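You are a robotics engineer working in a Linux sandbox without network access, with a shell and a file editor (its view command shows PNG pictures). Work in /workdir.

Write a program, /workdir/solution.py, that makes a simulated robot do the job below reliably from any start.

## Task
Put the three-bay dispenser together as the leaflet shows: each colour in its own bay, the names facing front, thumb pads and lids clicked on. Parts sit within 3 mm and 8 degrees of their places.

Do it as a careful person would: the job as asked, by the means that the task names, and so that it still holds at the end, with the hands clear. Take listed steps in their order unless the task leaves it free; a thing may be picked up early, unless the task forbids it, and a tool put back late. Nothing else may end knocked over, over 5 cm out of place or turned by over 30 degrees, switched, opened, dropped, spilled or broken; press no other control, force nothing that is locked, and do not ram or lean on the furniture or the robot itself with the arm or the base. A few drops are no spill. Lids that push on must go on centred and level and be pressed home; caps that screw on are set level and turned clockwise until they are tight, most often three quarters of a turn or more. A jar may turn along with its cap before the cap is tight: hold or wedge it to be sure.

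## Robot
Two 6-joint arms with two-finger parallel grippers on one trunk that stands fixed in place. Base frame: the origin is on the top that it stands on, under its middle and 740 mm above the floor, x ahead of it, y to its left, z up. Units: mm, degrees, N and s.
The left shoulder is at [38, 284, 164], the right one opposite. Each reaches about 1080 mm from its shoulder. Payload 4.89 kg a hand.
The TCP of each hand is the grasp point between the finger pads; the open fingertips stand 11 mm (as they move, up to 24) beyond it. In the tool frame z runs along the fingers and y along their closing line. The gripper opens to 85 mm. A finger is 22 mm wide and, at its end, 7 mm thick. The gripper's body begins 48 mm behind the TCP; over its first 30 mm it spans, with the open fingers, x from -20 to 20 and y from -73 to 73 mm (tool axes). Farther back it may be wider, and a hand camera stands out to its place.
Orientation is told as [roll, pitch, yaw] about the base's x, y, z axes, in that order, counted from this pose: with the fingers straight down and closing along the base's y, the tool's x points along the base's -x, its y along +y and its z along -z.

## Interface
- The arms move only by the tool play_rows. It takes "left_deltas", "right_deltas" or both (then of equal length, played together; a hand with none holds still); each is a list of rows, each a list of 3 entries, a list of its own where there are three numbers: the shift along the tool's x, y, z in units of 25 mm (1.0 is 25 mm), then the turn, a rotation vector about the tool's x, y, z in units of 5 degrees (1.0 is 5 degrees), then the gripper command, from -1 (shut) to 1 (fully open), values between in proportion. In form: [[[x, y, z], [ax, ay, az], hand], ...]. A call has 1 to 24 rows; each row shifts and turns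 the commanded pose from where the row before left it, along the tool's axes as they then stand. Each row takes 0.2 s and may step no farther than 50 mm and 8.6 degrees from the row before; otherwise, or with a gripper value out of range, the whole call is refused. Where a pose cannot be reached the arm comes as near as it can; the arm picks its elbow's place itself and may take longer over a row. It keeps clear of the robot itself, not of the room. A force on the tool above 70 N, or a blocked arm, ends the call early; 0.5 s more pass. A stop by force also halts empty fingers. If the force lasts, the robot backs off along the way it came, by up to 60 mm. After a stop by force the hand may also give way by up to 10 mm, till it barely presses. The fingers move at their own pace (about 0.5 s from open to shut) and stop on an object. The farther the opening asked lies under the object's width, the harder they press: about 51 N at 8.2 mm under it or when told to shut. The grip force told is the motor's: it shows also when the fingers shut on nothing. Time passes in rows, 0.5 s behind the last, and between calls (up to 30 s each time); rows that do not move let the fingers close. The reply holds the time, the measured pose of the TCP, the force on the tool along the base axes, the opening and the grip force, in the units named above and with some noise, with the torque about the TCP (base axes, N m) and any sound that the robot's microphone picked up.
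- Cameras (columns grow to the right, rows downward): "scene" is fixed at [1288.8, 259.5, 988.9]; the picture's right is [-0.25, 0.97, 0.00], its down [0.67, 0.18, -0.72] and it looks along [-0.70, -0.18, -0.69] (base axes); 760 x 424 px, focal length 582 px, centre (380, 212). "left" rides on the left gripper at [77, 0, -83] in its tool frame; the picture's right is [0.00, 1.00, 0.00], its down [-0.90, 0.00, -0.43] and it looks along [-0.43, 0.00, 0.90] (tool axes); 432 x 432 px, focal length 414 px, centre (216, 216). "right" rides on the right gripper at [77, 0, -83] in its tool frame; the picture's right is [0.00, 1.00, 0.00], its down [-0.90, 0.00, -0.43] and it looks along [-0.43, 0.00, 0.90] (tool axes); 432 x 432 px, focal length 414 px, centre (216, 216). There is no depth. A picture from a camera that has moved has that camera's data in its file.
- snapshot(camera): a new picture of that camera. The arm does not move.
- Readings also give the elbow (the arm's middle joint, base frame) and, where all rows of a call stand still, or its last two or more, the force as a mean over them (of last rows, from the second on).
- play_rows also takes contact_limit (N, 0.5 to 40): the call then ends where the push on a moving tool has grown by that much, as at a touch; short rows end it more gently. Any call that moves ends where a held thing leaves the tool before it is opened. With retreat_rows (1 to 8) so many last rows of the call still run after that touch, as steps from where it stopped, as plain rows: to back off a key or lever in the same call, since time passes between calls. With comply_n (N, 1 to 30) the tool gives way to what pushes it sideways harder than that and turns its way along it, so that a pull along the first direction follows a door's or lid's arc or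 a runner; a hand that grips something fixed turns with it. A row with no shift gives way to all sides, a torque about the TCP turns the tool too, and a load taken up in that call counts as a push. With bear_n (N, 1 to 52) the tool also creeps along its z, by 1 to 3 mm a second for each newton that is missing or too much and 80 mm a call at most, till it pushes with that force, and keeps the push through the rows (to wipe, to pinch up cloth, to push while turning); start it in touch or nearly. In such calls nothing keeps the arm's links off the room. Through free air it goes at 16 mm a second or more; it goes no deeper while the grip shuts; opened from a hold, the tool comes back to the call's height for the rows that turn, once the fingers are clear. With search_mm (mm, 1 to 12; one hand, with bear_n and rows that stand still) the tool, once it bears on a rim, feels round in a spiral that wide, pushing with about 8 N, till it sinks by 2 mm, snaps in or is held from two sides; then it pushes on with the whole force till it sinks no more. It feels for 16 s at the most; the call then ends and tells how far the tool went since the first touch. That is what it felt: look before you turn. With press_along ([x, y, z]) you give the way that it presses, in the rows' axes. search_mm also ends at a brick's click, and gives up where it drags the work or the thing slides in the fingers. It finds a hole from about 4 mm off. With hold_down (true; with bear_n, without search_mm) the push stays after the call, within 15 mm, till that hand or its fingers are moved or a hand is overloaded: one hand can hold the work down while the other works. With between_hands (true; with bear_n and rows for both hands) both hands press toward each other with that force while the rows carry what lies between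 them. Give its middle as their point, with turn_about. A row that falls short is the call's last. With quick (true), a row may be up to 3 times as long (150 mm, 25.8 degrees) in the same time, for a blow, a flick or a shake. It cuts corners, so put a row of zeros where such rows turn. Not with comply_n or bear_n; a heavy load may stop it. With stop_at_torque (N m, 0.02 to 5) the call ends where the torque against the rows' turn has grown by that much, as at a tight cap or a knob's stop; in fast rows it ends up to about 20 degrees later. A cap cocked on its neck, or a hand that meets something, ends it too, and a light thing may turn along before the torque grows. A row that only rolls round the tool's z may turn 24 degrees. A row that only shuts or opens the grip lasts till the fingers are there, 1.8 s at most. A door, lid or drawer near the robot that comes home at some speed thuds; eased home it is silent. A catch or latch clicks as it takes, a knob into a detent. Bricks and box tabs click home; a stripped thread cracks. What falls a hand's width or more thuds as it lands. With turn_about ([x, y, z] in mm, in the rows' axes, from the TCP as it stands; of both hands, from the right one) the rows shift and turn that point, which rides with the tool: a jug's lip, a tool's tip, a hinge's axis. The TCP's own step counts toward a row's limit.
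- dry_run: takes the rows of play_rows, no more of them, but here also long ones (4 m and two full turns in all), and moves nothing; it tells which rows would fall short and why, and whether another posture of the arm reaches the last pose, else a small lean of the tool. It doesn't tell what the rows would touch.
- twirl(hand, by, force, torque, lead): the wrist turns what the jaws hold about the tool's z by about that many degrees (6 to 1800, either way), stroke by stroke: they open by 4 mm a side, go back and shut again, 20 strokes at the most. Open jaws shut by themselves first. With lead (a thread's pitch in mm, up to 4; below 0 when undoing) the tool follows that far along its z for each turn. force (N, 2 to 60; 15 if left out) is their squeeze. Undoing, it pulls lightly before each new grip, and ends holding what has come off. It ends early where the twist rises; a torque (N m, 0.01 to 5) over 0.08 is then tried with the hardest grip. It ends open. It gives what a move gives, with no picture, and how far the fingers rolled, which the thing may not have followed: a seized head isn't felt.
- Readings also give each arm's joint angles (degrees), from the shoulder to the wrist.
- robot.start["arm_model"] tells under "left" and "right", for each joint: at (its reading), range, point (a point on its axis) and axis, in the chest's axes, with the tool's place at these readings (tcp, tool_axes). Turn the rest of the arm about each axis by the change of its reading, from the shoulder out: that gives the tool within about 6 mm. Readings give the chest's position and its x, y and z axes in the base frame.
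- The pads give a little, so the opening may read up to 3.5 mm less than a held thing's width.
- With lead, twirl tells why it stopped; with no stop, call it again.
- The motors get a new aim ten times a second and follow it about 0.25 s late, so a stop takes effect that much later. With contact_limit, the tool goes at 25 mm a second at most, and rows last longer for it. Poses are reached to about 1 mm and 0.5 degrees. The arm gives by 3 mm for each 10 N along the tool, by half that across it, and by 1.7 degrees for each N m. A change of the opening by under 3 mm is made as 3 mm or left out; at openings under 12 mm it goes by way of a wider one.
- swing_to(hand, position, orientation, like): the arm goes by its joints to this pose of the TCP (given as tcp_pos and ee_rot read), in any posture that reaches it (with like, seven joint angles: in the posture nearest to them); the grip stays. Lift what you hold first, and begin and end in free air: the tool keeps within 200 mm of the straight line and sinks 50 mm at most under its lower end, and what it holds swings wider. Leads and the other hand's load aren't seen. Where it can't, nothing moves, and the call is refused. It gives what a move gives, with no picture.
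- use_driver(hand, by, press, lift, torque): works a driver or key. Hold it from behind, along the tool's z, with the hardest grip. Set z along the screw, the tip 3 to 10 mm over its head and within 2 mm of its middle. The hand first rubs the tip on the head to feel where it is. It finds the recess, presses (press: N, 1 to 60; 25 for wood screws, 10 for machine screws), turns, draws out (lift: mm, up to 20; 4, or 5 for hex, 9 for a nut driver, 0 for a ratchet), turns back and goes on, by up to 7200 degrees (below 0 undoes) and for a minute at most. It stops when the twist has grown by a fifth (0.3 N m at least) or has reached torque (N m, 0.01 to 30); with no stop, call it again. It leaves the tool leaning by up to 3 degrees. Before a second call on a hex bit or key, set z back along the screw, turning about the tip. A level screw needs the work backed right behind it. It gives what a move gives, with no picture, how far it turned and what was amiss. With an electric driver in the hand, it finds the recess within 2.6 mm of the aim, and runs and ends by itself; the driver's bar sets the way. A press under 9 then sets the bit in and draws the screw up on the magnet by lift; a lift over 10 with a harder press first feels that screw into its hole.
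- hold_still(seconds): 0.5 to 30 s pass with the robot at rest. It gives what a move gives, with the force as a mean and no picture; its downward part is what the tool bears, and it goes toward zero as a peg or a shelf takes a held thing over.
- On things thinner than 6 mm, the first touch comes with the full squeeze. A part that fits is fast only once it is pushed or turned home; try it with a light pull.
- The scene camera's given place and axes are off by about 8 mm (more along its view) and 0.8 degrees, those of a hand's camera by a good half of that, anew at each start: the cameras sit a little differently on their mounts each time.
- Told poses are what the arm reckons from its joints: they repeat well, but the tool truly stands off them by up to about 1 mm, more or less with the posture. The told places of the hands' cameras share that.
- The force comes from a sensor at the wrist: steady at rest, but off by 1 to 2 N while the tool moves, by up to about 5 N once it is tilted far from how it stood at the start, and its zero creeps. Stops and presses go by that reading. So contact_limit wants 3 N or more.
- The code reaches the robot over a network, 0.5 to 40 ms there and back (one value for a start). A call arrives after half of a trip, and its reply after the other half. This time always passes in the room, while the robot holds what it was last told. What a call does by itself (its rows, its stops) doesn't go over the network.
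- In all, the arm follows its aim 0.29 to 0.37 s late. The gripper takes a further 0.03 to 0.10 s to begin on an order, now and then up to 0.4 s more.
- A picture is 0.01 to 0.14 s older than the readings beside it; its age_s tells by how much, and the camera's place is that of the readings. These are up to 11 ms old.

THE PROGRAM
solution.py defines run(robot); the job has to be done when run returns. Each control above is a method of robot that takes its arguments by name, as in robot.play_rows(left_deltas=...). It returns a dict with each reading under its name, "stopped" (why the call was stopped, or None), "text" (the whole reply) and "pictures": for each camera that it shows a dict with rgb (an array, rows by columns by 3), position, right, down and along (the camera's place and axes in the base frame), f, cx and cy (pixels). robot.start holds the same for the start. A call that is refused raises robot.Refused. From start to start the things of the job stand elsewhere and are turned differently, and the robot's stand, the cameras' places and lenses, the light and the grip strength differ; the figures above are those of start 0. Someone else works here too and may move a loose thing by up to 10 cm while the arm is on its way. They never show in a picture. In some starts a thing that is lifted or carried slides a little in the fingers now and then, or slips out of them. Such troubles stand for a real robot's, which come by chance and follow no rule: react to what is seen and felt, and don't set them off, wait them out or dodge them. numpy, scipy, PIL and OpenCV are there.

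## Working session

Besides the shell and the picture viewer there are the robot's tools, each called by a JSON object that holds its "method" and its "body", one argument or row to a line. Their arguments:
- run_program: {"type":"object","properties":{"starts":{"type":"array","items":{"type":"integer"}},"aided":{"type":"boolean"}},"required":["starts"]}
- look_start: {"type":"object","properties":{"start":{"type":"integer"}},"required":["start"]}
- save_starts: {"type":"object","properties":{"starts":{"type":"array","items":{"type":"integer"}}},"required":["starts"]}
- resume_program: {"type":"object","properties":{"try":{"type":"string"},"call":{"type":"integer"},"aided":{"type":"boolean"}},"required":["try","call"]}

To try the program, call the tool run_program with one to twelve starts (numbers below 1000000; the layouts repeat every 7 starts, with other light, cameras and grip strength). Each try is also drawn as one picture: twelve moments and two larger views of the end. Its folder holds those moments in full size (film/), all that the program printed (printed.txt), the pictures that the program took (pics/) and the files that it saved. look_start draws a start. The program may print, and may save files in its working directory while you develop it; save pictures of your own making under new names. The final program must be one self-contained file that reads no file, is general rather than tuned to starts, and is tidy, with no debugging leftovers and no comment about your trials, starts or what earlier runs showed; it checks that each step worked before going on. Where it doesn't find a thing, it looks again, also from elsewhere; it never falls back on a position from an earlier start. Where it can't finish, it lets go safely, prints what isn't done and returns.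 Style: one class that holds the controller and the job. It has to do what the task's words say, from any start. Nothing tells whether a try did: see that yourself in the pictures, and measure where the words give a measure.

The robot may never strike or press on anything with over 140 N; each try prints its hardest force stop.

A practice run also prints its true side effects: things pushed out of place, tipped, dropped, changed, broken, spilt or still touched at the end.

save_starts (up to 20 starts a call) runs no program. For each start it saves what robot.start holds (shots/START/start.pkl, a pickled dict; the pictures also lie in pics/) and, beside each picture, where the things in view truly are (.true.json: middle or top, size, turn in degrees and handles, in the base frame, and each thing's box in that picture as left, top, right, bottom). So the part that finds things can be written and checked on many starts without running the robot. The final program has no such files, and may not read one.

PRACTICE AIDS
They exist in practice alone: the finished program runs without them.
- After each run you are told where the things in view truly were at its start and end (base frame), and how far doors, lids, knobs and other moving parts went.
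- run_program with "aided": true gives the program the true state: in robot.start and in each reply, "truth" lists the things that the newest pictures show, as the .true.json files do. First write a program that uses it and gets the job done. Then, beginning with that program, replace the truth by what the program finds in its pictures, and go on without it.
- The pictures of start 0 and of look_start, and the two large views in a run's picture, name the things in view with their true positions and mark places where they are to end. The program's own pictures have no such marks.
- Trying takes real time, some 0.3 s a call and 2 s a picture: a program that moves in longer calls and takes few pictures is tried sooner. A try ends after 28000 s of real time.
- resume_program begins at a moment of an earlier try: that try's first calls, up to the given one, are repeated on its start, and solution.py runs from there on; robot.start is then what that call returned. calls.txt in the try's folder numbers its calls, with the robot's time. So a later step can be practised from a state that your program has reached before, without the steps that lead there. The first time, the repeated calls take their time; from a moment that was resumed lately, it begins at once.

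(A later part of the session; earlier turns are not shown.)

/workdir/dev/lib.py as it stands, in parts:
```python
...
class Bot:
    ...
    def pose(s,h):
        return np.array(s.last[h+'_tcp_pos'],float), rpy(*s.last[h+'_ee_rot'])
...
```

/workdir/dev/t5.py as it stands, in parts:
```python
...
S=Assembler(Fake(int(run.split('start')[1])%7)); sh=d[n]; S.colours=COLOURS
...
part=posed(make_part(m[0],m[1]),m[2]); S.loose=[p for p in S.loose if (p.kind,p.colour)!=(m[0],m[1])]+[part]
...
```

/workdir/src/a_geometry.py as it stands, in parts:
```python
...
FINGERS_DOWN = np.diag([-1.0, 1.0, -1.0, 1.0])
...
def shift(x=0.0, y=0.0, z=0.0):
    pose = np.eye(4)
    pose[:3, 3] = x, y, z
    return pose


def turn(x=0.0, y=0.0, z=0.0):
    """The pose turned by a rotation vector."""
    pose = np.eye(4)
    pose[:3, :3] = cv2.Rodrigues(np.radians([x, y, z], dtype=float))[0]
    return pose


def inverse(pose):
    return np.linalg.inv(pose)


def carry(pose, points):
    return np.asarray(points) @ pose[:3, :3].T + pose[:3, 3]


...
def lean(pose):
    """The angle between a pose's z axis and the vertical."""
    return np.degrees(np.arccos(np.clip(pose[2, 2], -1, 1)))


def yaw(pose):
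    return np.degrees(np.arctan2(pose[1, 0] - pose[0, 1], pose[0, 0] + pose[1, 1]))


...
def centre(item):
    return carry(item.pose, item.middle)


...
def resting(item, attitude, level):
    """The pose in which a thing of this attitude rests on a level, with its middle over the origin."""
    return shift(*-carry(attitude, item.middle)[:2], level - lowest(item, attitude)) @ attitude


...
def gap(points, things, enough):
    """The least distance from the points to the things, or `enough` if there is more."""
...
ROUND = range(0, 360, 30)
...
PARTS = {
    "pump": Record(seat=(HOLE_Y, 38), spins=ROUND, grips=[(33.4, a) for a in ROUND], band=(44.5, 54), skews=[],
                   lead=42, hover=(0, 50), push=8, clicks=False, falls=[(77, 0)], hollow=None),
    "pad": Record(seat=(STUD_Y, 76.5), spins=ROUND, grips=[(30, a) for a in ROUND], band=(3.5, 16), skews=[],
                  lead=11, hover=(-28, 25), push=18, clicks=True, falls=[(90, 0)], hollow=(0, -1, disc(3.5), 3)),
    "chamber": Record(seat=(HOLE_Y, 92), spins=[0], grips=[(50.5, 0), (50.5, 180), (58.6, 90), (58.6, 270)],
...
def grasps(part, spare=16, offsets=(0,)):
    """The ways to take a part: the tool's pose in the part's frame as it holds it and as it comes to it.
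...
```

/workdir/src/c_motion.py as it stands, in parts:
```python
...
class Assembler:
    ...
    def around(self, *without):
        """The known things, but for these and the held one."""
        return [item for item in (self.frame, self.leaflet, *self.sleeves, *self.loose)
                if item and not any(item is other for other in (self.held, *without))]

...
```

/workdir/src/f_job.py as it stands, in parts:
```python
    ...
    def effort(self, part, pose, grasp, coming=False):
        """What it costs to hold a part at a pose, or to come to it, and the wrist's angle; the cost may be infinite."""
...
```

```bash
cd /workdir && cat src/f_job.py; cat dev/debug.py dev/drop.py build.sh
```

```text
    # ---- Choosing a grasp ----

    def effort(self, part, pose, grasp, coming=False):
        """What it costs to hold a part at a pose, or to come to it, and the wrist's angle; the cost may be infinite."""
        tool = pose @ (grasp.coming if coming else grasp.holding)
        tilt = lean(tool @ FINGERS_DOWN)
        if tilt > 62:
            return np.inf, 0
        key = (grasp.width, grasp.opening, *np.round(tool[:3].ravel(), 2))
        if key not in self.efforts:
            points = carry(tool, np.vstack([hand_points(grasp.width), hand_points(grasp.opening)]))
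            room = gap(points + 4 * UP, self.around(part), 15)
            clear = room > 2 and points[:, 2].min() > lowest(part, pose) + 1.5
            angles = joint_angles(self.arm, tool) if clear else None
            failures = sum(int(apart(tool, failed)[1] < 18) + int(abs(tool[:3, 1] @ failed[:3, 1]) > 0.8)
                           for failed in self.failed_tools if apart(tool, failed)[0] < 30)
            cost = strain(self.arm, angles) + (tilt / 25) ** 2 + (15 - room) / 3 + 5 * failures
            self.efforts[key] = cost, 0 if angles is None else angles[5]
        return self.efforts[key]

    def plan(self, part, goals, ways=grasps):
        """The easiest grasp and goal for moving a part in one go, or None; it must be possible to go on from there."""
        self.efforts, reachable, options = {}, {}, []
        for grasp in ways(part):
            taking, wrist = self.effort(part, part.pose, grasp, coming=True)
            for goal in goals if np.isfinite(taking) else ():
                leaving, wrist_then = self.effort(part, goal, grasp)
                if np.isfinite(leaving):
                    camera_behind = (goal @ grasp.holding)[:3, 0] @ self.frame.pose[:3, 1]
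                    cost = taking + leaving + abs(wrist_then - wrist) / 240 - 1.2 * camera_behind
                    options.append((cost + (grasp.width + abs(grasp.skew)) / 4, grasp, goal))

        def reached(tool):
            key = tuple(np.round(tool[:3].ravel(), 2))
            if key not in reachable:
                reachable[key] = bool(self.route(tool))
            return reachable[key]

        from_above = [grasp for grasp in grasps(part) if abs(grasp.tilt) <= 50]
        for _, grasp, goal in sorted(options, key=lambda option: option[0]):
            if len(reachable) > 80:
                break
            if ((lean(goal) < 1 or any(self.effort(part, goal, other)[0] < 10 for other in from_above))
                    and reached(part.pose @ grasp.coming) and reached(goal @ grasp.holding)):
                return grasp, goal
        return None

    def turn_over(self, part):
        """Set a part that cannot go straight to its seat down on a free spot: upright, or else lying better."""
        spec, others = PARTS[part.kind], self.around(part)
        standing = [turn(z=a) for a in ROUND if part.kind != "pump"]
        lying = [turn(z=a) @ turn(y=tip) @ turn(z=heading) for tip, _ in spec.falls[:1]
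                 for _, heading in spec.grips for a in ROUND]
        for ways, attitudes in product((grasps, awkward_grasps), (standing, lying)):
            goals = [shift(*spot) @ resting(part, attitude, 4)
                     for spot in (*self.spots, centre(part)[:2]) for attitude in attitudes]
            plan = self.plan(part, [goal for goal in goals if gap(carry(goal, part.points), others, 12) >= 12], ways)
            if plan:
                self.pick(part, plan[0])
                self.put_down(plan[1])
                return
        self.troubled_places.append(centre(part))
        raise RuntimeError(f"there is no way to take the {part.kind}")

    # ---- Handling parts ----

    def pick(self, part, grasp):
        """Take a part, looking once more on the way down and before the fingers shut."""
        self.opening, tool = grasp.opening, part.pose @ grasp.coming
        self.failed_tools.append(tool)
        clearance = max(35, carry(part.pose, part.corners)[:, 2].max() + 15 - lowest(make_hand(grasp.width), tool))
        self.travel(shift(z=clearance) @ tool)
        for height in (clearance, 0):
            if not self.follow(part, self.snap(), (2, 2, 0.3, 0, 0, 2)):
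                self.failed_tools.pop()
                raise RuntimeError(f"the {part.kind} is no longer where it was")
            tool = part.pose @ grasp.coming
            self.settle(shift(z=height) @ tool)
            if height:
                self.move([tool], step=5, contact_limit=6)
        self.set_fingers(0)
        if abs(self.width - grasp.width) > 3.5:
            self.set_fingers(grasp.opening)
            raise RuntimeError(f"the fingers did not take the {part.kind} squarely")
        self.failed_tools.pop()
        part.hold, part.width, part.origin = inverse(self.tool) @ tool @ inverse(grasp.holding), self.width, part.pose
        part.hold[1, 3] = 0
        self.held = part
        self.move([shift(z=10) @ self.tool], step=5)

    def measure_held(self, view):
        """Find how the held part sits in the fingers."""
        part = self.held
        if not self.follow(part, view, (1.5, 0.2, 3, 0.3, 2, 0.3), self.tool, (9, 10)):
            poses = [self.tool @ shift(x, 0, z) @ turn(y=a) @ part.hold
                     for x, z, a in product((-4, 4), (-4, 3, 10, 17), (-10, 0, 10))]
            expected, fits = part.pose, []
            for part.pose in poses:
                self.follow(part, view, (3, 0.2, 4, 0.3, 6, 0.3), self.tool, (9, 10))
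                fits.append((self.support(part, view), part.pose))
            support, pose = max(fits, key=lambda entry: entry[0])
            part.pose = pose if support > 0.42 else expected
        part.hold = inverse(self.tool) @ part.pose

    def push_down(self, goal, most):
        """Lower the tool to a pose and push there with up to a force, giving way sideways.

        Ends at a click, or when the tool is well past the pose. Returns how far above the pose it came to rest.
        """
        rest, self.aim = self.force, self.tool
        self.play(paced([self.tool, shift(z=-2) @ goal], 3), contact_limit=4)
        for _ in range(50):
            push = self.force - rest
            if self.clicked or push[2] > most - 1.5 or self.tool[2, 3] < goal[2, 3] - 5:
                break
            step = np.clip((most - push[2]) / 6, 1, 2.5)
            if not self.play([shift(*np.clip(0.1 * push[:2], -0.8, 0.8), -step) @ self.aim]):
                break
        height = self.tool[2, 3] - goal[2, 3]
        self.play([shift(z=0.3) @ self.tool])
        return height

    def release(self):
        part, self.held = self.held, None
        self.set_fingers(part.width + 14)
        self.move([shift(z=50) @ self.tool], step=20)

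    def put_down(self, pose):
        """Set the held part down gently at a pose on a tray or on the table."""
        self.travel(shift(z=PARTS[self.held.kind].lead + 12) @ pose @ inverse(self.held.hold))
        self.measure_held(self.snap())
        self.settle(shift(z=PARTS[self.held.kind].lead + 12) @ pose @ inverse(self.held.hold))
        self.clicked = False
        self.push_down(shift(z=-3) @ pose @ inverse(self.held.hold), 4)
        self.release()

    def insert(self, goal):
        """Lower the held part into its seat, given in the frame; where it sticks, try a little to each side."""
        part, spec = self.held, PARTS[self.held.kind]
        self.clicked = False
        for aside in ((0, 0), (0, -1.5), (1.5, 0), (-1.5, 0), (0, 1.5), (2.5, -2), (-2.5, -2), (2.5, 2), (-2.5, 2)):
            self.travel(self.frame.pose @ shift(0, *spec.hover) @ goal @ inverse(part.hold))
            view = self.snap()
            self.measure_held(view)
            if not self.follow(self.frame, view, (1.5, 1.5, 0, 0, 0, 0.4)):
                raise RuntimeError("the frame is no longer where it was")
            tool = self.frame.pose @ shift(*aside) @ goal @ inverse(part.hold)
            if part.kind == "chamber":
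                self.move([self.frame.pose @ shift(y=-2.5, z=spec.lead + 4) @ goal @ inverse(part.hold)],
                          step=4, contact_limit=5)
            self.settle(shift(z=spec.lead + 4) @ tool)
            if abs(self.push_down(tool, spec.push)) < 4 or self.clicked:
                return
            self.move([shift(z=spec.lead + 6) @ self.tool], step=8)
        raise RuntimeError(f"the {part.kind} would not go into its seat")

    def press_home(self, part):
        """Press on a part's top with the shut fingertips until it clicks."""
        top = carry(part.pose, (0, 0, part.corners[:, 2].max() + finger_reach(0)))
        tool = shift(*top) @ turn(z=yaw(self.tool @ FINGERS_DOWN)) @ FINGERS_DOWN
        self.opening = 0
        self.travel(shift(z=20) @ tool)
        self.settle(shift(z=6) @ tool)
        self.push_down(tool, 60)
        self.move([shift(z=45) @ self.tool], step=20)
        self.set_fingers(50)

    # ---- The job ----

    def seat_pose(self, seat):
        """A seat's pose in the frame; that of a lid follows its chamber."""
        below = next(other for other in self.seats if (other.kind, other.bay) == ("chamber", seat.bay))
        if seat.kind == "lid" and below.part:
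            return at_height(below.pose, PARTS["lid"].seat[1])
        return shift(BAYS[seat.bay], *PARTS[seat.kind].seat)

    def sits(self, part, seat, distance=3, angle=6):
        return alike(part, part.pose, self.frame.pose @ self.seat_pose(seat), distance, angle)

    def fill(self, seat):
        """Bring the right part into a seat, click it on if it is one that clicks, and check it."""
        spec, place = PARTS[seat.kind], self.frame.pose @ self.seat_pose(seat)
        others = [other for other in self.seats if other is not seat and self.wanted(other) == self.wanted(seat)]
        parts = [part for part in self.loose if (part.kind, part.colour) == self.wanted(seat)
                 and not any(self.sits(part, other, 20, 40) for other in others if not other.part)]
        if not parts:
            raise RuntimeError(f"no {seat.kind} was found for the {self.colours[seat.bay]} bay")
        part = min(parts, key=lambda part: np.linalg.norm(centre(part) - place[:3, 3]))
        goals = [place @ turn(z=spin) for spin in spec.spins]
        for attempt in range(5):
            plain, plan = self.examine(part), None
            if self.sits(part, seat):
                self.clicked = getattr(part, "clicked", False)
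                break
            if plain or attempt > 2:
                plan = self.plan(part, goals)
                if not plan:
                    self.go_home()
                    plan = self.plan(part, goals)
            if plan:
                goal = inverse(self.frame.pose) @ plan[1]
                self.pick(part, plan[0])
                self.insert(goal)
                self.release()
                part.pose = self.frame.pose @ goal
                break
            self.turn_over(part)
        else:
            raise RuntimeError(f"the {part.kind} could not be turned the right way up")
        self.check(part, seat)
        if spec.clicks and not self.clicked:
            self.press_home(part)
            self.check(part, seat)
            if not self.clicked:
                raise RuntimeError(f"the {part.kind} did not click")
        within = inverse(self.frame.pose) @ part.pose
        seat.part = part
        seat.pose = shift(*within[:2, 3], spec.seat[1]) @ turn(z=yaw(within))
        self.loose = [other for other in self.loose if other is not part]
        self.build_frame(self.frame.pose)

    def check(self, part, seat):
        """See that a part sits in its seat."""
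        part.clicked, view = self.clicked, self.snap()
        if not (self.follow(self.frame, view, (1, 1, 0, 0, 0, 0.3))
                and self.follow(part, view, (2, 2, 1, 0.5, 0.5, 2)) and self.sits(part, seat)):
            raise RuntimeError(f"the {part.kind} does not seem to sit in its seat")

    def inspect(self):
        """Look at the whole dispenser from two sides; a part that shows but is out of place counts as not done."""
        self.opening, views, pose = 85, [], self.frame.pose
        for _ in range(2):
            views.append(self.look_closely(self.frame, views, 400))
        self.fit(self.frame, views, (3, 3, 0, 0, 0, 1))
        pose, missing = self.frame.pose, []
        for seat in self.seats:
            self.build_frame(pose, without=seat)
            part = posed(seat.part, pose @ seat.pose)
            self.fit(part, views, (2, 2, 1, 0.5, 0.5, 2))
            borne = np.concatenate([self.borne_out(part, view) for view in views])
            if len(borne) > 40 and seat.kind != "pump" and (borne.mean() < 0.4 or not self.sits(part, seat)):
                missing.append(seat)
                self.loose.append(part)
        for seat in missing:
            seat.part = None
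        self.build_frame(pose)
        if missing:
            raise RuntimeError("not all parts are in place")

    def assemble(self):
        """Fill the empty seats step by step; within a step, those that gave trouble come last."""
        for kind in PARTS:
            for seat in sorted((s for s in self.seats if s.kind == kind and not s.part), key=lambda s: s.tries):
                seat.tries += 1
                self.fill(seat)
        self.inspect()

    def let_go(self):
        """Put a held part back where it came from and lift the hand."""
        if self.held:
            self.move([shift(z=PARTS[self.held.kind].lead + 8) @ self.tool], step=10)
            self.put_down(self.held.origin)
        if self.tool[2, 3] < 300 and self.passable([shift(z=60) @ self.tool]):
            self.move([shift(z=60) @ self.tool])

    def run(self):
        self.park_left_arm()
        done, idle = 0, 0
        for _ in range(MOST_SETBACKS):
            try:
                self.let_go()
                self.survey(3 + idle // 2)
                self.assemble()
                print("The dispenser is put together.")
                break
            except (RuntimeError, self.robot.Refused) as trouble:
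                print(f"Looking again: {trouble}.")
            filled = sum(bool(seat.part) for seat in self.seats)
            done, idle = filled, idle + 1 if filled == done else 0
        else:
            print("Not done:", ", ".join(f"the {seat.kind} of bay {seat.bay + 1}" for seat in self.seats
                                         if not seat.part) or "the last check")
        try:
            self.let_go()
            self.go_home()
        except (RuntimeError, self.robot.Refused) as trouble:
            print(f"The hand could not be drawn clear: {trouble}.")


def run(robot):
    Assembler(robot).run()


# ======== development only ========
import pickle, time, traceback, sys, os
np.set_printoptions(suppress=True, linewidth=220, precision=1)
NAMES = {"pump": "dispenser pump", "lid": "chamber lid", "frame": "dispenser frame"}
WORDS = {"yellow": "shampoo", "pink": "rinse", "teal": "gel"}


class Spy:
    def __init__(self, robot, owner):
        self._r, self._o, self.start, self.Refused, self.calls = robot, owner, robot.start, robot.Refused, 0

    def __getattr__(self, name):
        def call(**kw):
            r = getattr(self._r, name)(**kw)
            self.calls += 1
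            o = self._o
            o.t = r.get("t", o.t)
            if name == "snapshot" and "truth" in r:
                o.truth = r["truth"]
            if r.get("stopped") or r.get("heard"):
                o.log("   !", name, (r.get("stopped") or "")[:110], r.get("heard"), r.get("right_ft_force"))
            if name == "play_rows" and " short" in r["text"]:
                o.log("   SHORT", [l for l in r["text"].split("\n") if " short" in l])
            if name == "dry_run" and "fall short" in r["text"]:
                o.log("   dry:", r["text"][23:130])
            return r
        return call


class Debug(Assembler):
    def __init__(self, robot):
        self.t, self.truth, self.shots, self.file = 0, [], [], open("log.txt", "w", buffering=1)
        self.t0 = time.process_time()
        super().__init__(Spy(robot, self))
        self.raw = robot

    def log(self, *a):
        print(f"{self.t:6.1f} #{self.robot.calls}", *a, file=self.file)

    def off(self, item):
        name = NAMES.get(item.kind) or (f"{item.colour} thumb pad" if item.kind == "pad" else f"{WORDS.get(item.colour)} chamber")
        mid = carry(item.pose, (0, 0, 56)) if item.kind == "frame" else centre(item)
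        c = [t for t in self.truth if t["name"] == name]
        if not c:
            return f"at {mid} lean {lean(item.pose):.1f} yaw {yaw(item.pose):.1f}"
        t = min(c, key=lambda t: np.linalg.norm(mid - t["centre"]))
        return f"at {mid} err {mid - t['centre']} lean {lean(item.pose):.1f}/{t['tilt']} yaw {yaw(item.pose):.1f}/{t['yaw']}"

    def snap(self, camera="right"):
        view = super().snap(camera)
        view.n = len(self.shots)
        self.shots.append(dict(picture=view.picture, tool=self.tool, width=self.width, truth=self.truth, marks=[],
                               caller=sys._getframe(1).f_code.co_name, t=self.t))
        return view

    def mark(self, item, view):
        o = self.outline(view, item, self.in_sight(view, item))
        b = self.borne_out(item, view)
        if hasattr(view, "n"):
            self.shots[view.n]["marks"].append((item.kind, item.colour, item.pose, o.pixels, b))
            self.shots[view.n].update(mount_error=self.mount_error, gains=self.gains, around=[(i.kind, i.colour, i.pose) for i in self.around()])
        return f"{b.sum()}/{len(b)}"

    def follow(self, item, view, spread, axes=None, most=(6, 6)):
        before = item.pose
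        ok = super().follow(item, view, spread, axes, most)
        d = change(before, item.pose)
        self.log(f"  follow[{view.n}]", item.kind, ok, self.mark(item, view), "moved", centre(item) - carry(before, item.middle), d[1], self.off(item))
        return ok

    def look_closely(self, item, views, distance):
        view = super().look_closely(item, views, distance)
        self.last_views = [*views, view]
        self.log(f"  look[{view.n}]", item.kind, "heading %.0f elev %.0f" % (np.degrees(np.arctan2(view.told[1, 2], view.told[0, 2])), lean(view.told) - 90))
        return view

    def rank(self, part, poses, views):
        ranked = super().rank(part, poses, views)
        rival = max([c.likeness for c in ranked if not alike(part, c.pose, ranked[0].pose)], default=-99)
        self.log("  rank", len(poses), "best %.0f rival %.0f" % (ranked[0].likeness, rival), "sup", np.array(ranked[0].supports), self.off(ranked[0]))
        return ranked

    def examine(self, part):
        try:
            plain = super().examine(part)
            if not plain:
                self.log(" NOT PLAIN")
            return plain
        finally:
            self.log(" examined", part.kind, part.colour, [self.mark(part, v) for v in self.last_views], self.off(part))

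    def find_frame(self, views):
        ok = super().find_frame(views)
        self.log("frame", ok, ok and ([self.mark(self.frame, v) for v in self.last_views], self.off(self.frame), self.colours, change(np.eye(4), self.mount_error)))
        return ok

    def find_parts(self, views, believed):
        ok = super().find_parts(views, believed)
        self.log("parts", ok, len(views), "leaflet", self.leaflet and self.leaflet.pose[:2, 3])
        for p in self.loose:
            self.log("   ", p.kind, p.colour, "%.2f" % p.trust, [self.mark(p, v) for v in views], self.off(p))
        return ok

    def plan(self, part, goals, ways=grasps):
        p = super().plan(part, goals, ways)
        self.log(" plan", ways.__name__, len(goals), p and ("w", p[0].width, "tilt", p[0].tilt, "skew", p[0].skew, "yaw %.0f -> %.0f" % (yaw(part.pose @ p[0].coming @ FINGERS_DOWN), yaw(p[1] @ p[0].holding @ FINGERS_DOWN)), "lean %.0f" % lean(p[1]), str(p[1][:3, 3])))
        return p

    def pick(self, part, grasp):
        super().pick(part, grasp)
        self.log(" picked", part.kind, "w", self.width, "hold", part.hold[:3, 3])

    def glide(self, *legs, **o):
        ok = super().glide(*legs, **o)
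        if not ok:
            self.log("   GLIDE short", change(self.tool, legs[-1][-1]))
        return ok

    def push_down(self, goal, most):
        self.trace, f0 = [], self.force
        h = super().push_down(goal, most)
        self.log(f"  push {most} -> {h:.1f} click {self.clicked}", " ".join(f"{t[2, 3] - goal[2, 3]:.1f}:{(f - f0)[2]:.0f}({(f - f0)[0]:.0f},{(f - f0)[1]:.0f})" for t, f in self.trace), "xy", (self.tool - goal)[:2, 3])
        self.trace = None
        return h

    def play(self, poses, **options):
        ok = super().play(poses, **options)
        if getattr(self, "trace", None) is not None:
            self.trace.append((self.tool, self.force))
        return ok

    def fill(self, seat):
        self.log("=====", seat.kind, seat.bay, "cpu %.0f" % (time.process_time() - self.t0))
        super().fill(seat)

    def let_go(self):
        self.save()
        super().let_go()

    def survey(self, least):
        try:
            super().survey(least)
        except Exception as e:
            self.log("SETBACK in survey", repr(e))
            raise

    def assemble(self):
        try:
            super().assemble()
        except Exception as e:
            self.log("SETBACK", repr(e), [f.name for f in traceback.extract_tb(e.__traceback__) if f.name not in ("assemble", "fill")])
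            print(f"[{self.t:.0f}]", end=" ")
            raise

    def save(self):
        pickle.dump(self.shots, open("data.pkl", "wb"))


MOST_SETBACKS = 9


def run(robot):
    d = Debug(robot)
    try:
        d.run()
    except Exception:
        print(traceback.format_exc()[-900:])
    finally:
        d.save()
        print("t", d.t, "calls", d.robot.calls, "pics", len(d.shots), "cpu %.0f" % (time.process_time() - d.t0))


KINDS = {"chamber": 2}
MOST_SETBACKS = 12
Plain = Debug


class Debug(Plain):
    def __init__(self, robot):
        super().__init__(robot)
        self.rng = np.random.default_rng(int(np.asarray(robot.start["pictures"]["scene"]["rgb"], np.int64).sum()) + SEED)
        self.count = {}
        self.drops = {k: set(self.rng.choice(3 + n - 1, n, replace=False)) for k, n in KINDS.items()}

    def insert(self, goal):
        part = self.held
        n = self.count[part.kind] = self.count.get(part.kind, -1) + 1
        if n not in self.drops.get(part.kind, ()):
            return super().insert(goal)
        way = self.route(self.frame.pose @ shift(0, *PARTS[part.kind].hover) @ goal @ inverse(part.hold))
        poses = [self.tool, *paced([self.tool, way[0]], 45), *paced(way, 45)]
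        k = int(self.rng.integers(2, max(3, int(0.6 * len(poses)))))
        rows = rows_through(poses[:k + 4], 0)
        for row in rows[k:]:
            row[2] = (part.width + 14) / 42.5 - 1
        self.opening, self.held = part.width + 14, None
        self.note(self.robot.play_rows(right_deltas=rows[:24]))
        self.robot.hold_still(seconds=2)
        self.log("DROP", part.kind, k, len(poses), (poses[k] @ part.hold)[:3, 3])
        raise RuntimeError("DROPPED " + part.kind)


SEED = 0
#!/bin/bash
# ./build.sh [extra files appended for development]
cd /workdir; cat src/a_* src/b_* src/c_* src/d_* src/e_* src/f_* "$@" > solution.py; python3 -m py_compile solution.py && wc -l solution.py; rm -rf __pycache__
```

```bash
cd /workdir && cat dev/t5.py dev/base.py dev/show.py dev/sb.sh; grep -n "SETBACK\|=====" runs/016_start17/log.txt | head -40; ls runs | tail -30
```

```text
# offline plan replay: t5.py run shot
exec(open('/workdir/dev/base.py').read())
run=sys.argv[1]; d=pickle.load(open(f'/workdir/runs/{run}/data.pkl','rb')); n=int(sys.argv[2])
S=Assembler(Fake(int(run.split('start')[1])%7)); sh=d[n]; S.colours=COLOURS
S.passable=lambda poses: True
S.tool=sh['tool']
for k,c,p in sh['around']:
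    if k=='frame': fp=p
    elif k=='leaflet': S.leaflet=posed(make_leaflet(),p)
    elif k=='sleeve': pass
    else: S.loose.append(posed(make_part(k,c),p))
m=[m for m in sh['marks'] if m[0]!='frame'][-1]
part=posed(make_part(m[0],m[1]),m[2]); S.loose=[p for p in S.loose if (p.kind,p.colour)!=(m[0],m[1])]+[part]
for s in S.seats:
    if s.kind!='lid' and not any((p.kind,p.colour)==S.wanted(s) for p in S.loose): s.part=make_part(*S.wanted(s)); s.pose=S.seat_pose(s)
S.build_frame(fp)
S.spots=[np.array(t['centre'][:2]) for t in json.load(open(glob.glob(f'/workdir/shots/{int(run.split("start")[1])%7}/pics/*scene.true.json')[0]))['things'] if 'chamber' in t['name']]
if len(sys.argv)>3: x,y,a=map(float,sys.argv[3:6]); S.leaflet=posed(make_leaflet(),shift(x,y,0)@turn(z=a)@shift(y=-96))
S.pick=lambda p,g: print('pick',g.width,g.opening,g.tilt,g.skew,'hand tilt',lean(p.pose@g.coming@FINGERS_DOWN),g.holding[:3,3])
S.put_down=lambda p: print('put',p[:3,3],lean(p))
t=time.time()
try: S.turn_over(part)
except RuntimeError as e: print(e)
print(time.time()-t)
import sys,pickle,glob,time,json,os
os.environ['OMP_NUM_THREADS']='1'
exec(''.join(open(f).read() for f in sorted(glob.glob('/workdir/src/[a-f]_*.py'))))
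np.set_printoptions(suppress=True,linewidth=220,precision=2)
COL={'shampoo':'yellow','rinse':'pink','gel':'teal'}
def true_thing(t):
    n=t['name']
    if n=='dispenser frame': th=thing('frame',frame_solids(COLOURS))
    elif n=='dispenser pump': th=make_part('pump',None)
    elif 'thumb' in n: th=make_part('pad',n.split()[0])
    elif n=='chamber lid': th=make_part('lid',None)
    elif n.endswith('chamber'): th=make_part('chamber',COL[n.split()[0]])
    else: return None
    z=t['centre'][2]-th.middle[2]
    if abs(z-4)<.7: z=4
    th.pose=shift(*t['centre'][:2],z)@turn(z=t['yaw']); th.tilt=t['tilt']; return th
def tool(pos,rot): return tool_pose({'r_tcp_pos':pos,'r_ee_rot':rot},'r')
class Fake:
    Refused=KeyError
    def __init__(s,n): s.start=pickle.load(open(f'/workdir/shots/{n}/start.pkl','rb'))
def draw(S,view,items,s=1.0):
    im=cv2.resize(np.asarray(view.picture['rgb']),None,fx=s,fy=s,interpolation=cv2.INTER_CUBIC)
    for it in items:
        o=S.outline(view,it,S.in_sight(view,it))
        off,ok=S.find_edges(o,2.5)
        for p,d,k in zip(o.pixels,off,ok):
            cv2.circle(im,tuple(np.round(((p+.5)*s-.5)*16).astype(int)),18,((0,255,0) if abs(d)<1.8 else (255,0,0)) if k else (0,0,255),-1,cv2.LINE_AA,4)
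    return im[::-1,::-1] if im.shape[0]==im.shape[1] else im
def sheet(ims,cols,f='/tmp/m.png'):
    ims=list(ims)
    while len(ims)%cols: ims.append(ims[0]*0)
    cv2.imwrite(f,np.vstack([np.hstack(ims[i:i+cols]) for i in range(0,len(ims),cols)])[...,::-1])
# show.py run n1 n2 ... : marked shots
import sys,pickle,cv2,numpy as np
d=pickle.load(open(f'/workdir/runs/{sys.argv[1]}/data.pkl','rb'))
ims=[]; s=1.4 if len(sys.argv)<6 else 1.0
for n in map(int,sys.argv[2:]):
    sh=d[n]; im=cv2.resize(np.asarray(sh['picture']['rgb']),None,fx=s,fy=s,interpolation=cv2.INTER_CUBIC)
    for k,c,pose,px,b in sh['marks']:
        for p,ok in zip(px,b): cv2.circle(im,tuple(np.round(((p+.5)*s-.5)*16).astype(int)),16,(0,255,0) if ok else (255,0,0),-1,cv2.LINE_AA,4)
    im=im[::-1,::-1].copy(); cv2.putText(im,f"{n} {sh['caller']} {sh['t']}",(5,18),0,.55,(255,255,0),2); ims.append(im)
cols=2 if len(ims)<5 else 3
while len(ims)%cols: ims.append(ims[0]*0)
cv2.imwrite('/tmp/m.png',np.vstack([np.hstack(ims[i:i+cols]) for i in range(0,len(ims),cols)])[...,::-1])
#!/bin/bash
# sb.sh run [lines before] [lines after]
grep -v "^ *[0-9.]* #[0-9]*     [a-z]* " /workdir/runs/$1/log.txt | sed 's/stopped in row \([0-9]*\) (right hand): the force on the tool changed by as much as was asked.* None/touch row \1/' | grep -B${2:-6} -A${3:-0} SETBACK | cut -c1-230
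19:  47.8 #31 ===== pump 0 cpu 28
36: 101.4 #70 ===== pump 1 cpu 31
51: 143.2 #108 ===== pump 2 cpu 33
67: 183.6 #145 ===== pad 0 cpu 36
88: 250.2 #208 ===== pad 1 cpu 38
99: 275.2 #232 SETBACK RuntimeError('the pad slipped out of the fingers') ['insert', 'travel', 'glide', 'glide', 'play', 'play', 'feel_grip']
110: 286.9 #246 ===== pad 2 cpu 41
131: 340.1 #298 ===== pad 1 cpu 44
143: 354.1 #309 SETBACK RuntimeError('there is no way to take the pad') ['turn_over']
153: 366.3 #321 ===== pad 1 cpu 49
165: 383.9 #332 SETBACK RuntimeError('there is no way to take the pad') ['turn_over']
175: 396.2 #344 ===== pad 1 cpu 55
189: 426.1 #362 SETBACK RuntimeError('the pad could not be made out where it was expected') ['examine', 'examine']
199: 443.9 #380 ===== pad 1 cpu 65
213: 471.8 #397 SETBACK RuntimeError('the pad could not be made out where it was expected') ['examine', 'examine']
223: 487.9 #415 ===== pad 1 cpu 74
228: 494.5 #419 SETBACK RuntimeError('the pad could not be made out where it was expected') ['examine', 'examine']
238: 512.4 #441 ===== pad 1 cpu 78
240: 512.4 #441 SETBACK RuntimeError('there is no place from which to look at the pad') ['examine', 'examine', 'look_closely', 'look_closely']
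250: 529.4 #461 ===== pad 1 cpu 83
258: 543.3 #469 SETBACK RuntimeError('the pad could not be made out where it was expected') ['examine', 'examine']
268: 565.0 #495 ===== pad 1 cpu 90
282: 593.8 #512 SETBACK RuntimeError('the pad could not be made out where it was expected') ['examine', 'examine']
012_start5
012_start6
013_start13
013_start3
013_start4
013_start5
013_start7
013_start8
013_start9
014_start0
014_start1
014_start2
014_start3
014_start4
014_start5
014_start6
014_start8
015_start0
016_start14
016_start15
016_start16
016_start17
016_start18
016_start19
016_start20
016_start21
016_start22
016_start23
016_start24
016_start25
```

```bash
cd /workdir && awk '/slipped/{f=1} f' runs/016_start17/log.txt | cut -c1-220 | head -60
```

```text
 275.2 #232 SETBACK RuntimeError('the pad slipped out of the fingers') ['insert', 'travel', 'glide', 'glide', 'play', 'play', 'feel_grip']
 286.9 #246 frame True (['0/0', '16/16'], 'at [371.3  72.2  56. ] lean 0.0 yaw 48.3', ('yellow', 'pink', 'teal'), (array([-3.1,  0.4,  2.1]), array([ 0.1, -0.5,  0.2])))
 286.9 #246 parts True 3 leaflet [280.3 194.4]
 286.9 #246     chamber pink 0.96 ['0/0', '118/127', '119/124'] at [461.4 257.6  53. ] lean 0.0 yaw 43.6
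 286.9 #246     chamber teal 0.96 ['0/0', '46/48', '99/107'] at [526.8 319.7  53. ] lean 0.0 yaw 43.6
 286.9 #246     chamber yellow 0.94 ['0/0', '3/3', '96/102'] at [591.2 380.2  53. ] lean 0.0 yaw 44.2
 286.9 #246     lid None 1.00 ['0/0', '67/68', '66/66'] at [596.4 246.   15.5] lean 0.0 yaw 43.4
 286.9 #246     lid None 1.00 ['0/0', '66/66', '66/66'] at [531.4 184.4  15.5] lean 0.0 yaw 43.5
 286.9 #246     lid None 1.00 ['0/0', '25/35', '67/67'] at [661.5 309.   15.5] lean 0.0 yaw 43.5
 286.9 #246     pad pink 1.00 ['36/38', '38/38', '0/0'] at [314.7 -65.4  11.5] lean 0.0 yaw 0.1
 286.9 #246     pad teal 1.00 ['30/30', '0/0', '0/0'] at [ 194.1 -225.3   11.5] lean 0.0 yaw 0.0
 286.9 #246 ===== pad 2 cpu 41
 291.9 #250   look[40] pad heading 59 elev 80
 291.9 #250   rank 2 best 36 rival 11 sup [1.] at [ 192.8 -223.3   12.5] lean 0.0 yaw 0.2
 297.8 #254   look[41] pad heading -89 elev 52
 297.8 #254   rank 2 best 76 rival 22 sup [1. 1.] at [ 193.4 -223.3   12.6] lean 0.0 yaw -0.4
 297.8 #254  examined pad teal ['38/38', '39/40'] at [ 193.4 -223.3   12.6] lean 0.0 yaw -0.4
 297.8 #256  plan grasps 12 ('w', 30, 'tilt', -10, 'skew', 0, 'yaw -120 -> -42', 'lean 0', '[447.1  98.4  76.5]')
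 301.9 #260   follow[42] pad True 40/40 moved [ 0.9 -0.2 -0. ] [0.  0.  0.1] at [ 194.3 -223.5   12.6] lean 0.0 yaw -0.4
 307.1 #265   follow[43] pad True 35/40 moved [-0.  -0.3 -0.1] [ 0.  -0.  -0.2] at [ 194.3 -223.8   12.5] lean 0.0 yaw -0.6
 311.2 #268  picked pad w 29.9 hold [ 2.5  0.  29. ]
 315.5 #272   follow[44] pad True 27/40 moved [ 0.2 -0.  -0.5] [ 0.9 -0.6 -0. ] at [468.7  79.2 109.7] lean 1.0 yaw 78.3
 315.5 #272   follow[44] frame True 41/44 moved [-0.1  1.  -0. ] [ 0.  -0.  -0.2] at [371.1  73.3  56. ] lean 0.0 yaw 48.1
 319.2 #274    ! play_rows stopped in row 7 (right hand): the force on the tool changed by as much as was asked; the commanded pose now l None [-1.6, -0.8, 0.6]
 324.0 #280   push 18 -> 0.2 click False 0.7:1(-1,-0) 0.5:5(-2,-1) 0.4:10(-3,-2) 0.3:14(-3,-3) 0.3:16(-1,-1) 0.2:18(-2,-2) 0.7:2(-1,0) xy [-0.4 -0.1]
 326.4 #283   follow[45] frame True 105/133 moved [ 0.1 -0.4  0. ] [0.  0.  0.3] at [371.2  72.8  56. ] lean 0.0 yaw 48.4
 326.4 #283   follow[45] pad True 32/38 moved [0.  0.3 0.3] [ 0.  -0.  -0.1] at [447.1  99.5  85.3] lean 0.0 yaw 78.0
 333.5 #290    ! play_rows stopped in row 4 (right hand): the force on the tool changed by as much as was asked; the commanded pose now l None [-0.9, 0.5, 1.7]
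 336.7 #294    ! play_rows  snap [-2.1, -2.8, 19.2]
 337.5 #295   push 60 -> -1.0 click True 0.2:1(-1,-0) 0.1:4(-1,-1) -0.0:10(-0,-0) -0.1:15(-1,-1) -1.0:18(-2,-3) -0.9:1(-0,0) xy [ 0.2 -0.7]
 340.1 #298   follow[46] frame True 147/159 moved [-0.2 -0.1  0. ] [ 0.  -0.   0.1] at [371.   72.8  56. ] lean 0.0 yaw 48.5
 340.1 #298   follow[46] pad True 33/38 moved [-1.   0.1 -0. ] [ 0.   0.  -0.1] at [446.1  99.5  85.3] lean 0.0 yaw 77.9
 340.1 #298 ===== pad 1 cpu 44
 344.2 #302   look[47] pad heading 30 elev 52
 344.2 #302   rank 2 best 63 rival 40 sup [1.] at [313.7 -64.3  10.6] lean 180.0 yaw -157.3
 348.4 #306   look[48] pad heading 112 elev 52
 348.4 #306   rank 2 best 126 rival 80 sup [1. 1.] at [314.2 -64.    7.4] lean 180.0 yaw -153.2
 348.4 #306  examined pad pink ['38/38', '38/38'] at [314.2 -64.    7.4] lean 180.0 yaw -153.2
 348.4 #306  plan grasps 12 None
 354.1 #309  plan grasps 12 None
 354.1 #309  plan grasps 0 None
 354.1 #309  plan grasps 48 None
 354.1 #309  plan awkward_grasps 0 None
 354.1 #309  plan awkward_grasps 48 None
 354.1 #309 SETBACK RuntimeError('there is no way to take the pad') ['turn_over']
 366.3 #321 frame True (['27/35', '31/40'], 'at [371.   72.8  56. ] lean 0.0 yaw 48.5', ('yellow', 'pink', 'teal'), (array([-3.1,  0.4,  2.1]), array([ 0.1, -0.5,  0.2])))
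 366.3 #321 parts True 3 leaflet [280.3 194.4]
 366.3 #321     chamber pink 0.96 ['0/0', '118/126', '119/124'] at [461.4 257.6  53. ] lean 0.0 yaw 43.6
 366.3 #321     chamber teal 0.98 ['0/0', '42/43', '98/107'] at [526.8 319.7  53. ] lean 0.0 yaw 43.6
 366.3 #321     chamber yellow 0.94 ['0/0', '0/0', '95/101'] at [591.2 380.2  53. ] lean 0.0 yaw 44.2
 366.3 #321     lid None 1.00 ['0/0', '65/68', '66/66'] at [596.4 246.   15.5] lean 0.0 yaw 43.4
 366.3 #321     lid None 1.00 ['0/0', '66/66', '66/66'] at [531.4 184.4  15.5] lean 0.0 yaw 43.5
 366.3 #321     lid None 1.00 ['0/0', '22/27', '67/67'] at [661.5 309.   15.5] lean 0.0 yaw 43.5
 366.3 #321     pad pink 0.75 ['26/38', '38/38', '0/0'] at [314.2 -64.    7.4] lean 180.0 yaw -153.2
 366.3 #321 ===== pad 1 cpu 49
 371.6 #325   look[52] pad heading 58 elev 66
 371.6 #325   rank 2 best 63 rival 38 sup [1.] at [314.2 -64.1   7.4] lean 180.0 yaw -113.0
 378.1 #329   look[53] pad heading -113 elev 80
 378.1 #329   rank 2 best 126 rival 76 sup [1. 1.] at [314.7 -64.2   9.5] lean 180.0 yaw -113.8
 378.1 #329  examined pad pink ['26/38', '35/38'] at [314.7 -64.2   9.5] lean 180.0 yaw -113.8
```

```bash
cd /workdir && cat > dev/t7.py <<'EOF'
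exec(open('/workdir/dev/t5.py').read().split("S.pick=")[0])
spec, others = PARTS[part.kind], S.around(part)
print('part',centre(part),lean(part.pose),'frame',S.frame.pose[:3,3], carry(inverse(S.frame.pose),centre(part)))
lying = [turn(z=a) @ turn(y=tip) @ turn(z=heading) for tip, _ in spec.falls[:1] for _, heading in spec.grips for a in ROUND]
for spot in (*S.spots, centre(part)[:2]):
    goals=[shift(*spot) @ resting(part, a, 4) for a in lying]
    print(spot, sum(gap(carry(g, part.points), others, 12) >= 12 for g in goals), len(goals))
S.efforts={}
for g in grasps(part):
    c,w=S.effort(part,part.pose,g,True)
    if np.isfinite(c): print(g.tilt, '%.0f'%yaw(part.pose@g.holding@FINGERS_DOWN), '%.1f'%c, end=' | ')
EOF
python3 dev/t7.py 016_start17 48; python3 dev/show.py 016_start17 47 48
```

```text
part [314.2  -64.02   7.45] 179.99995092472247 frame [370.98  72.75  -0.  ] [-140.04  -48.18    7.44]
[591. 382.] 144 144
[461. 258.] 144 144
[526. 320.] 144 144
[531. 186.] 144 144
[596. 248.] 144 144
[661. 310.] 144 144
[314.2  -64.02] 48 144
210 -90 5.7 | 225 -90 8.4 | 240 -90 11.3 | 210 -120 5.2 | 240 -180 10.1 | 135 90 8.4 | 150 90 5.7 | 150 60 5.2 | 165 60 2.7 | 180 60 3.4 | 135 30 7.3 | 150 30 5.4 | 165 30 3.9 | 
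```

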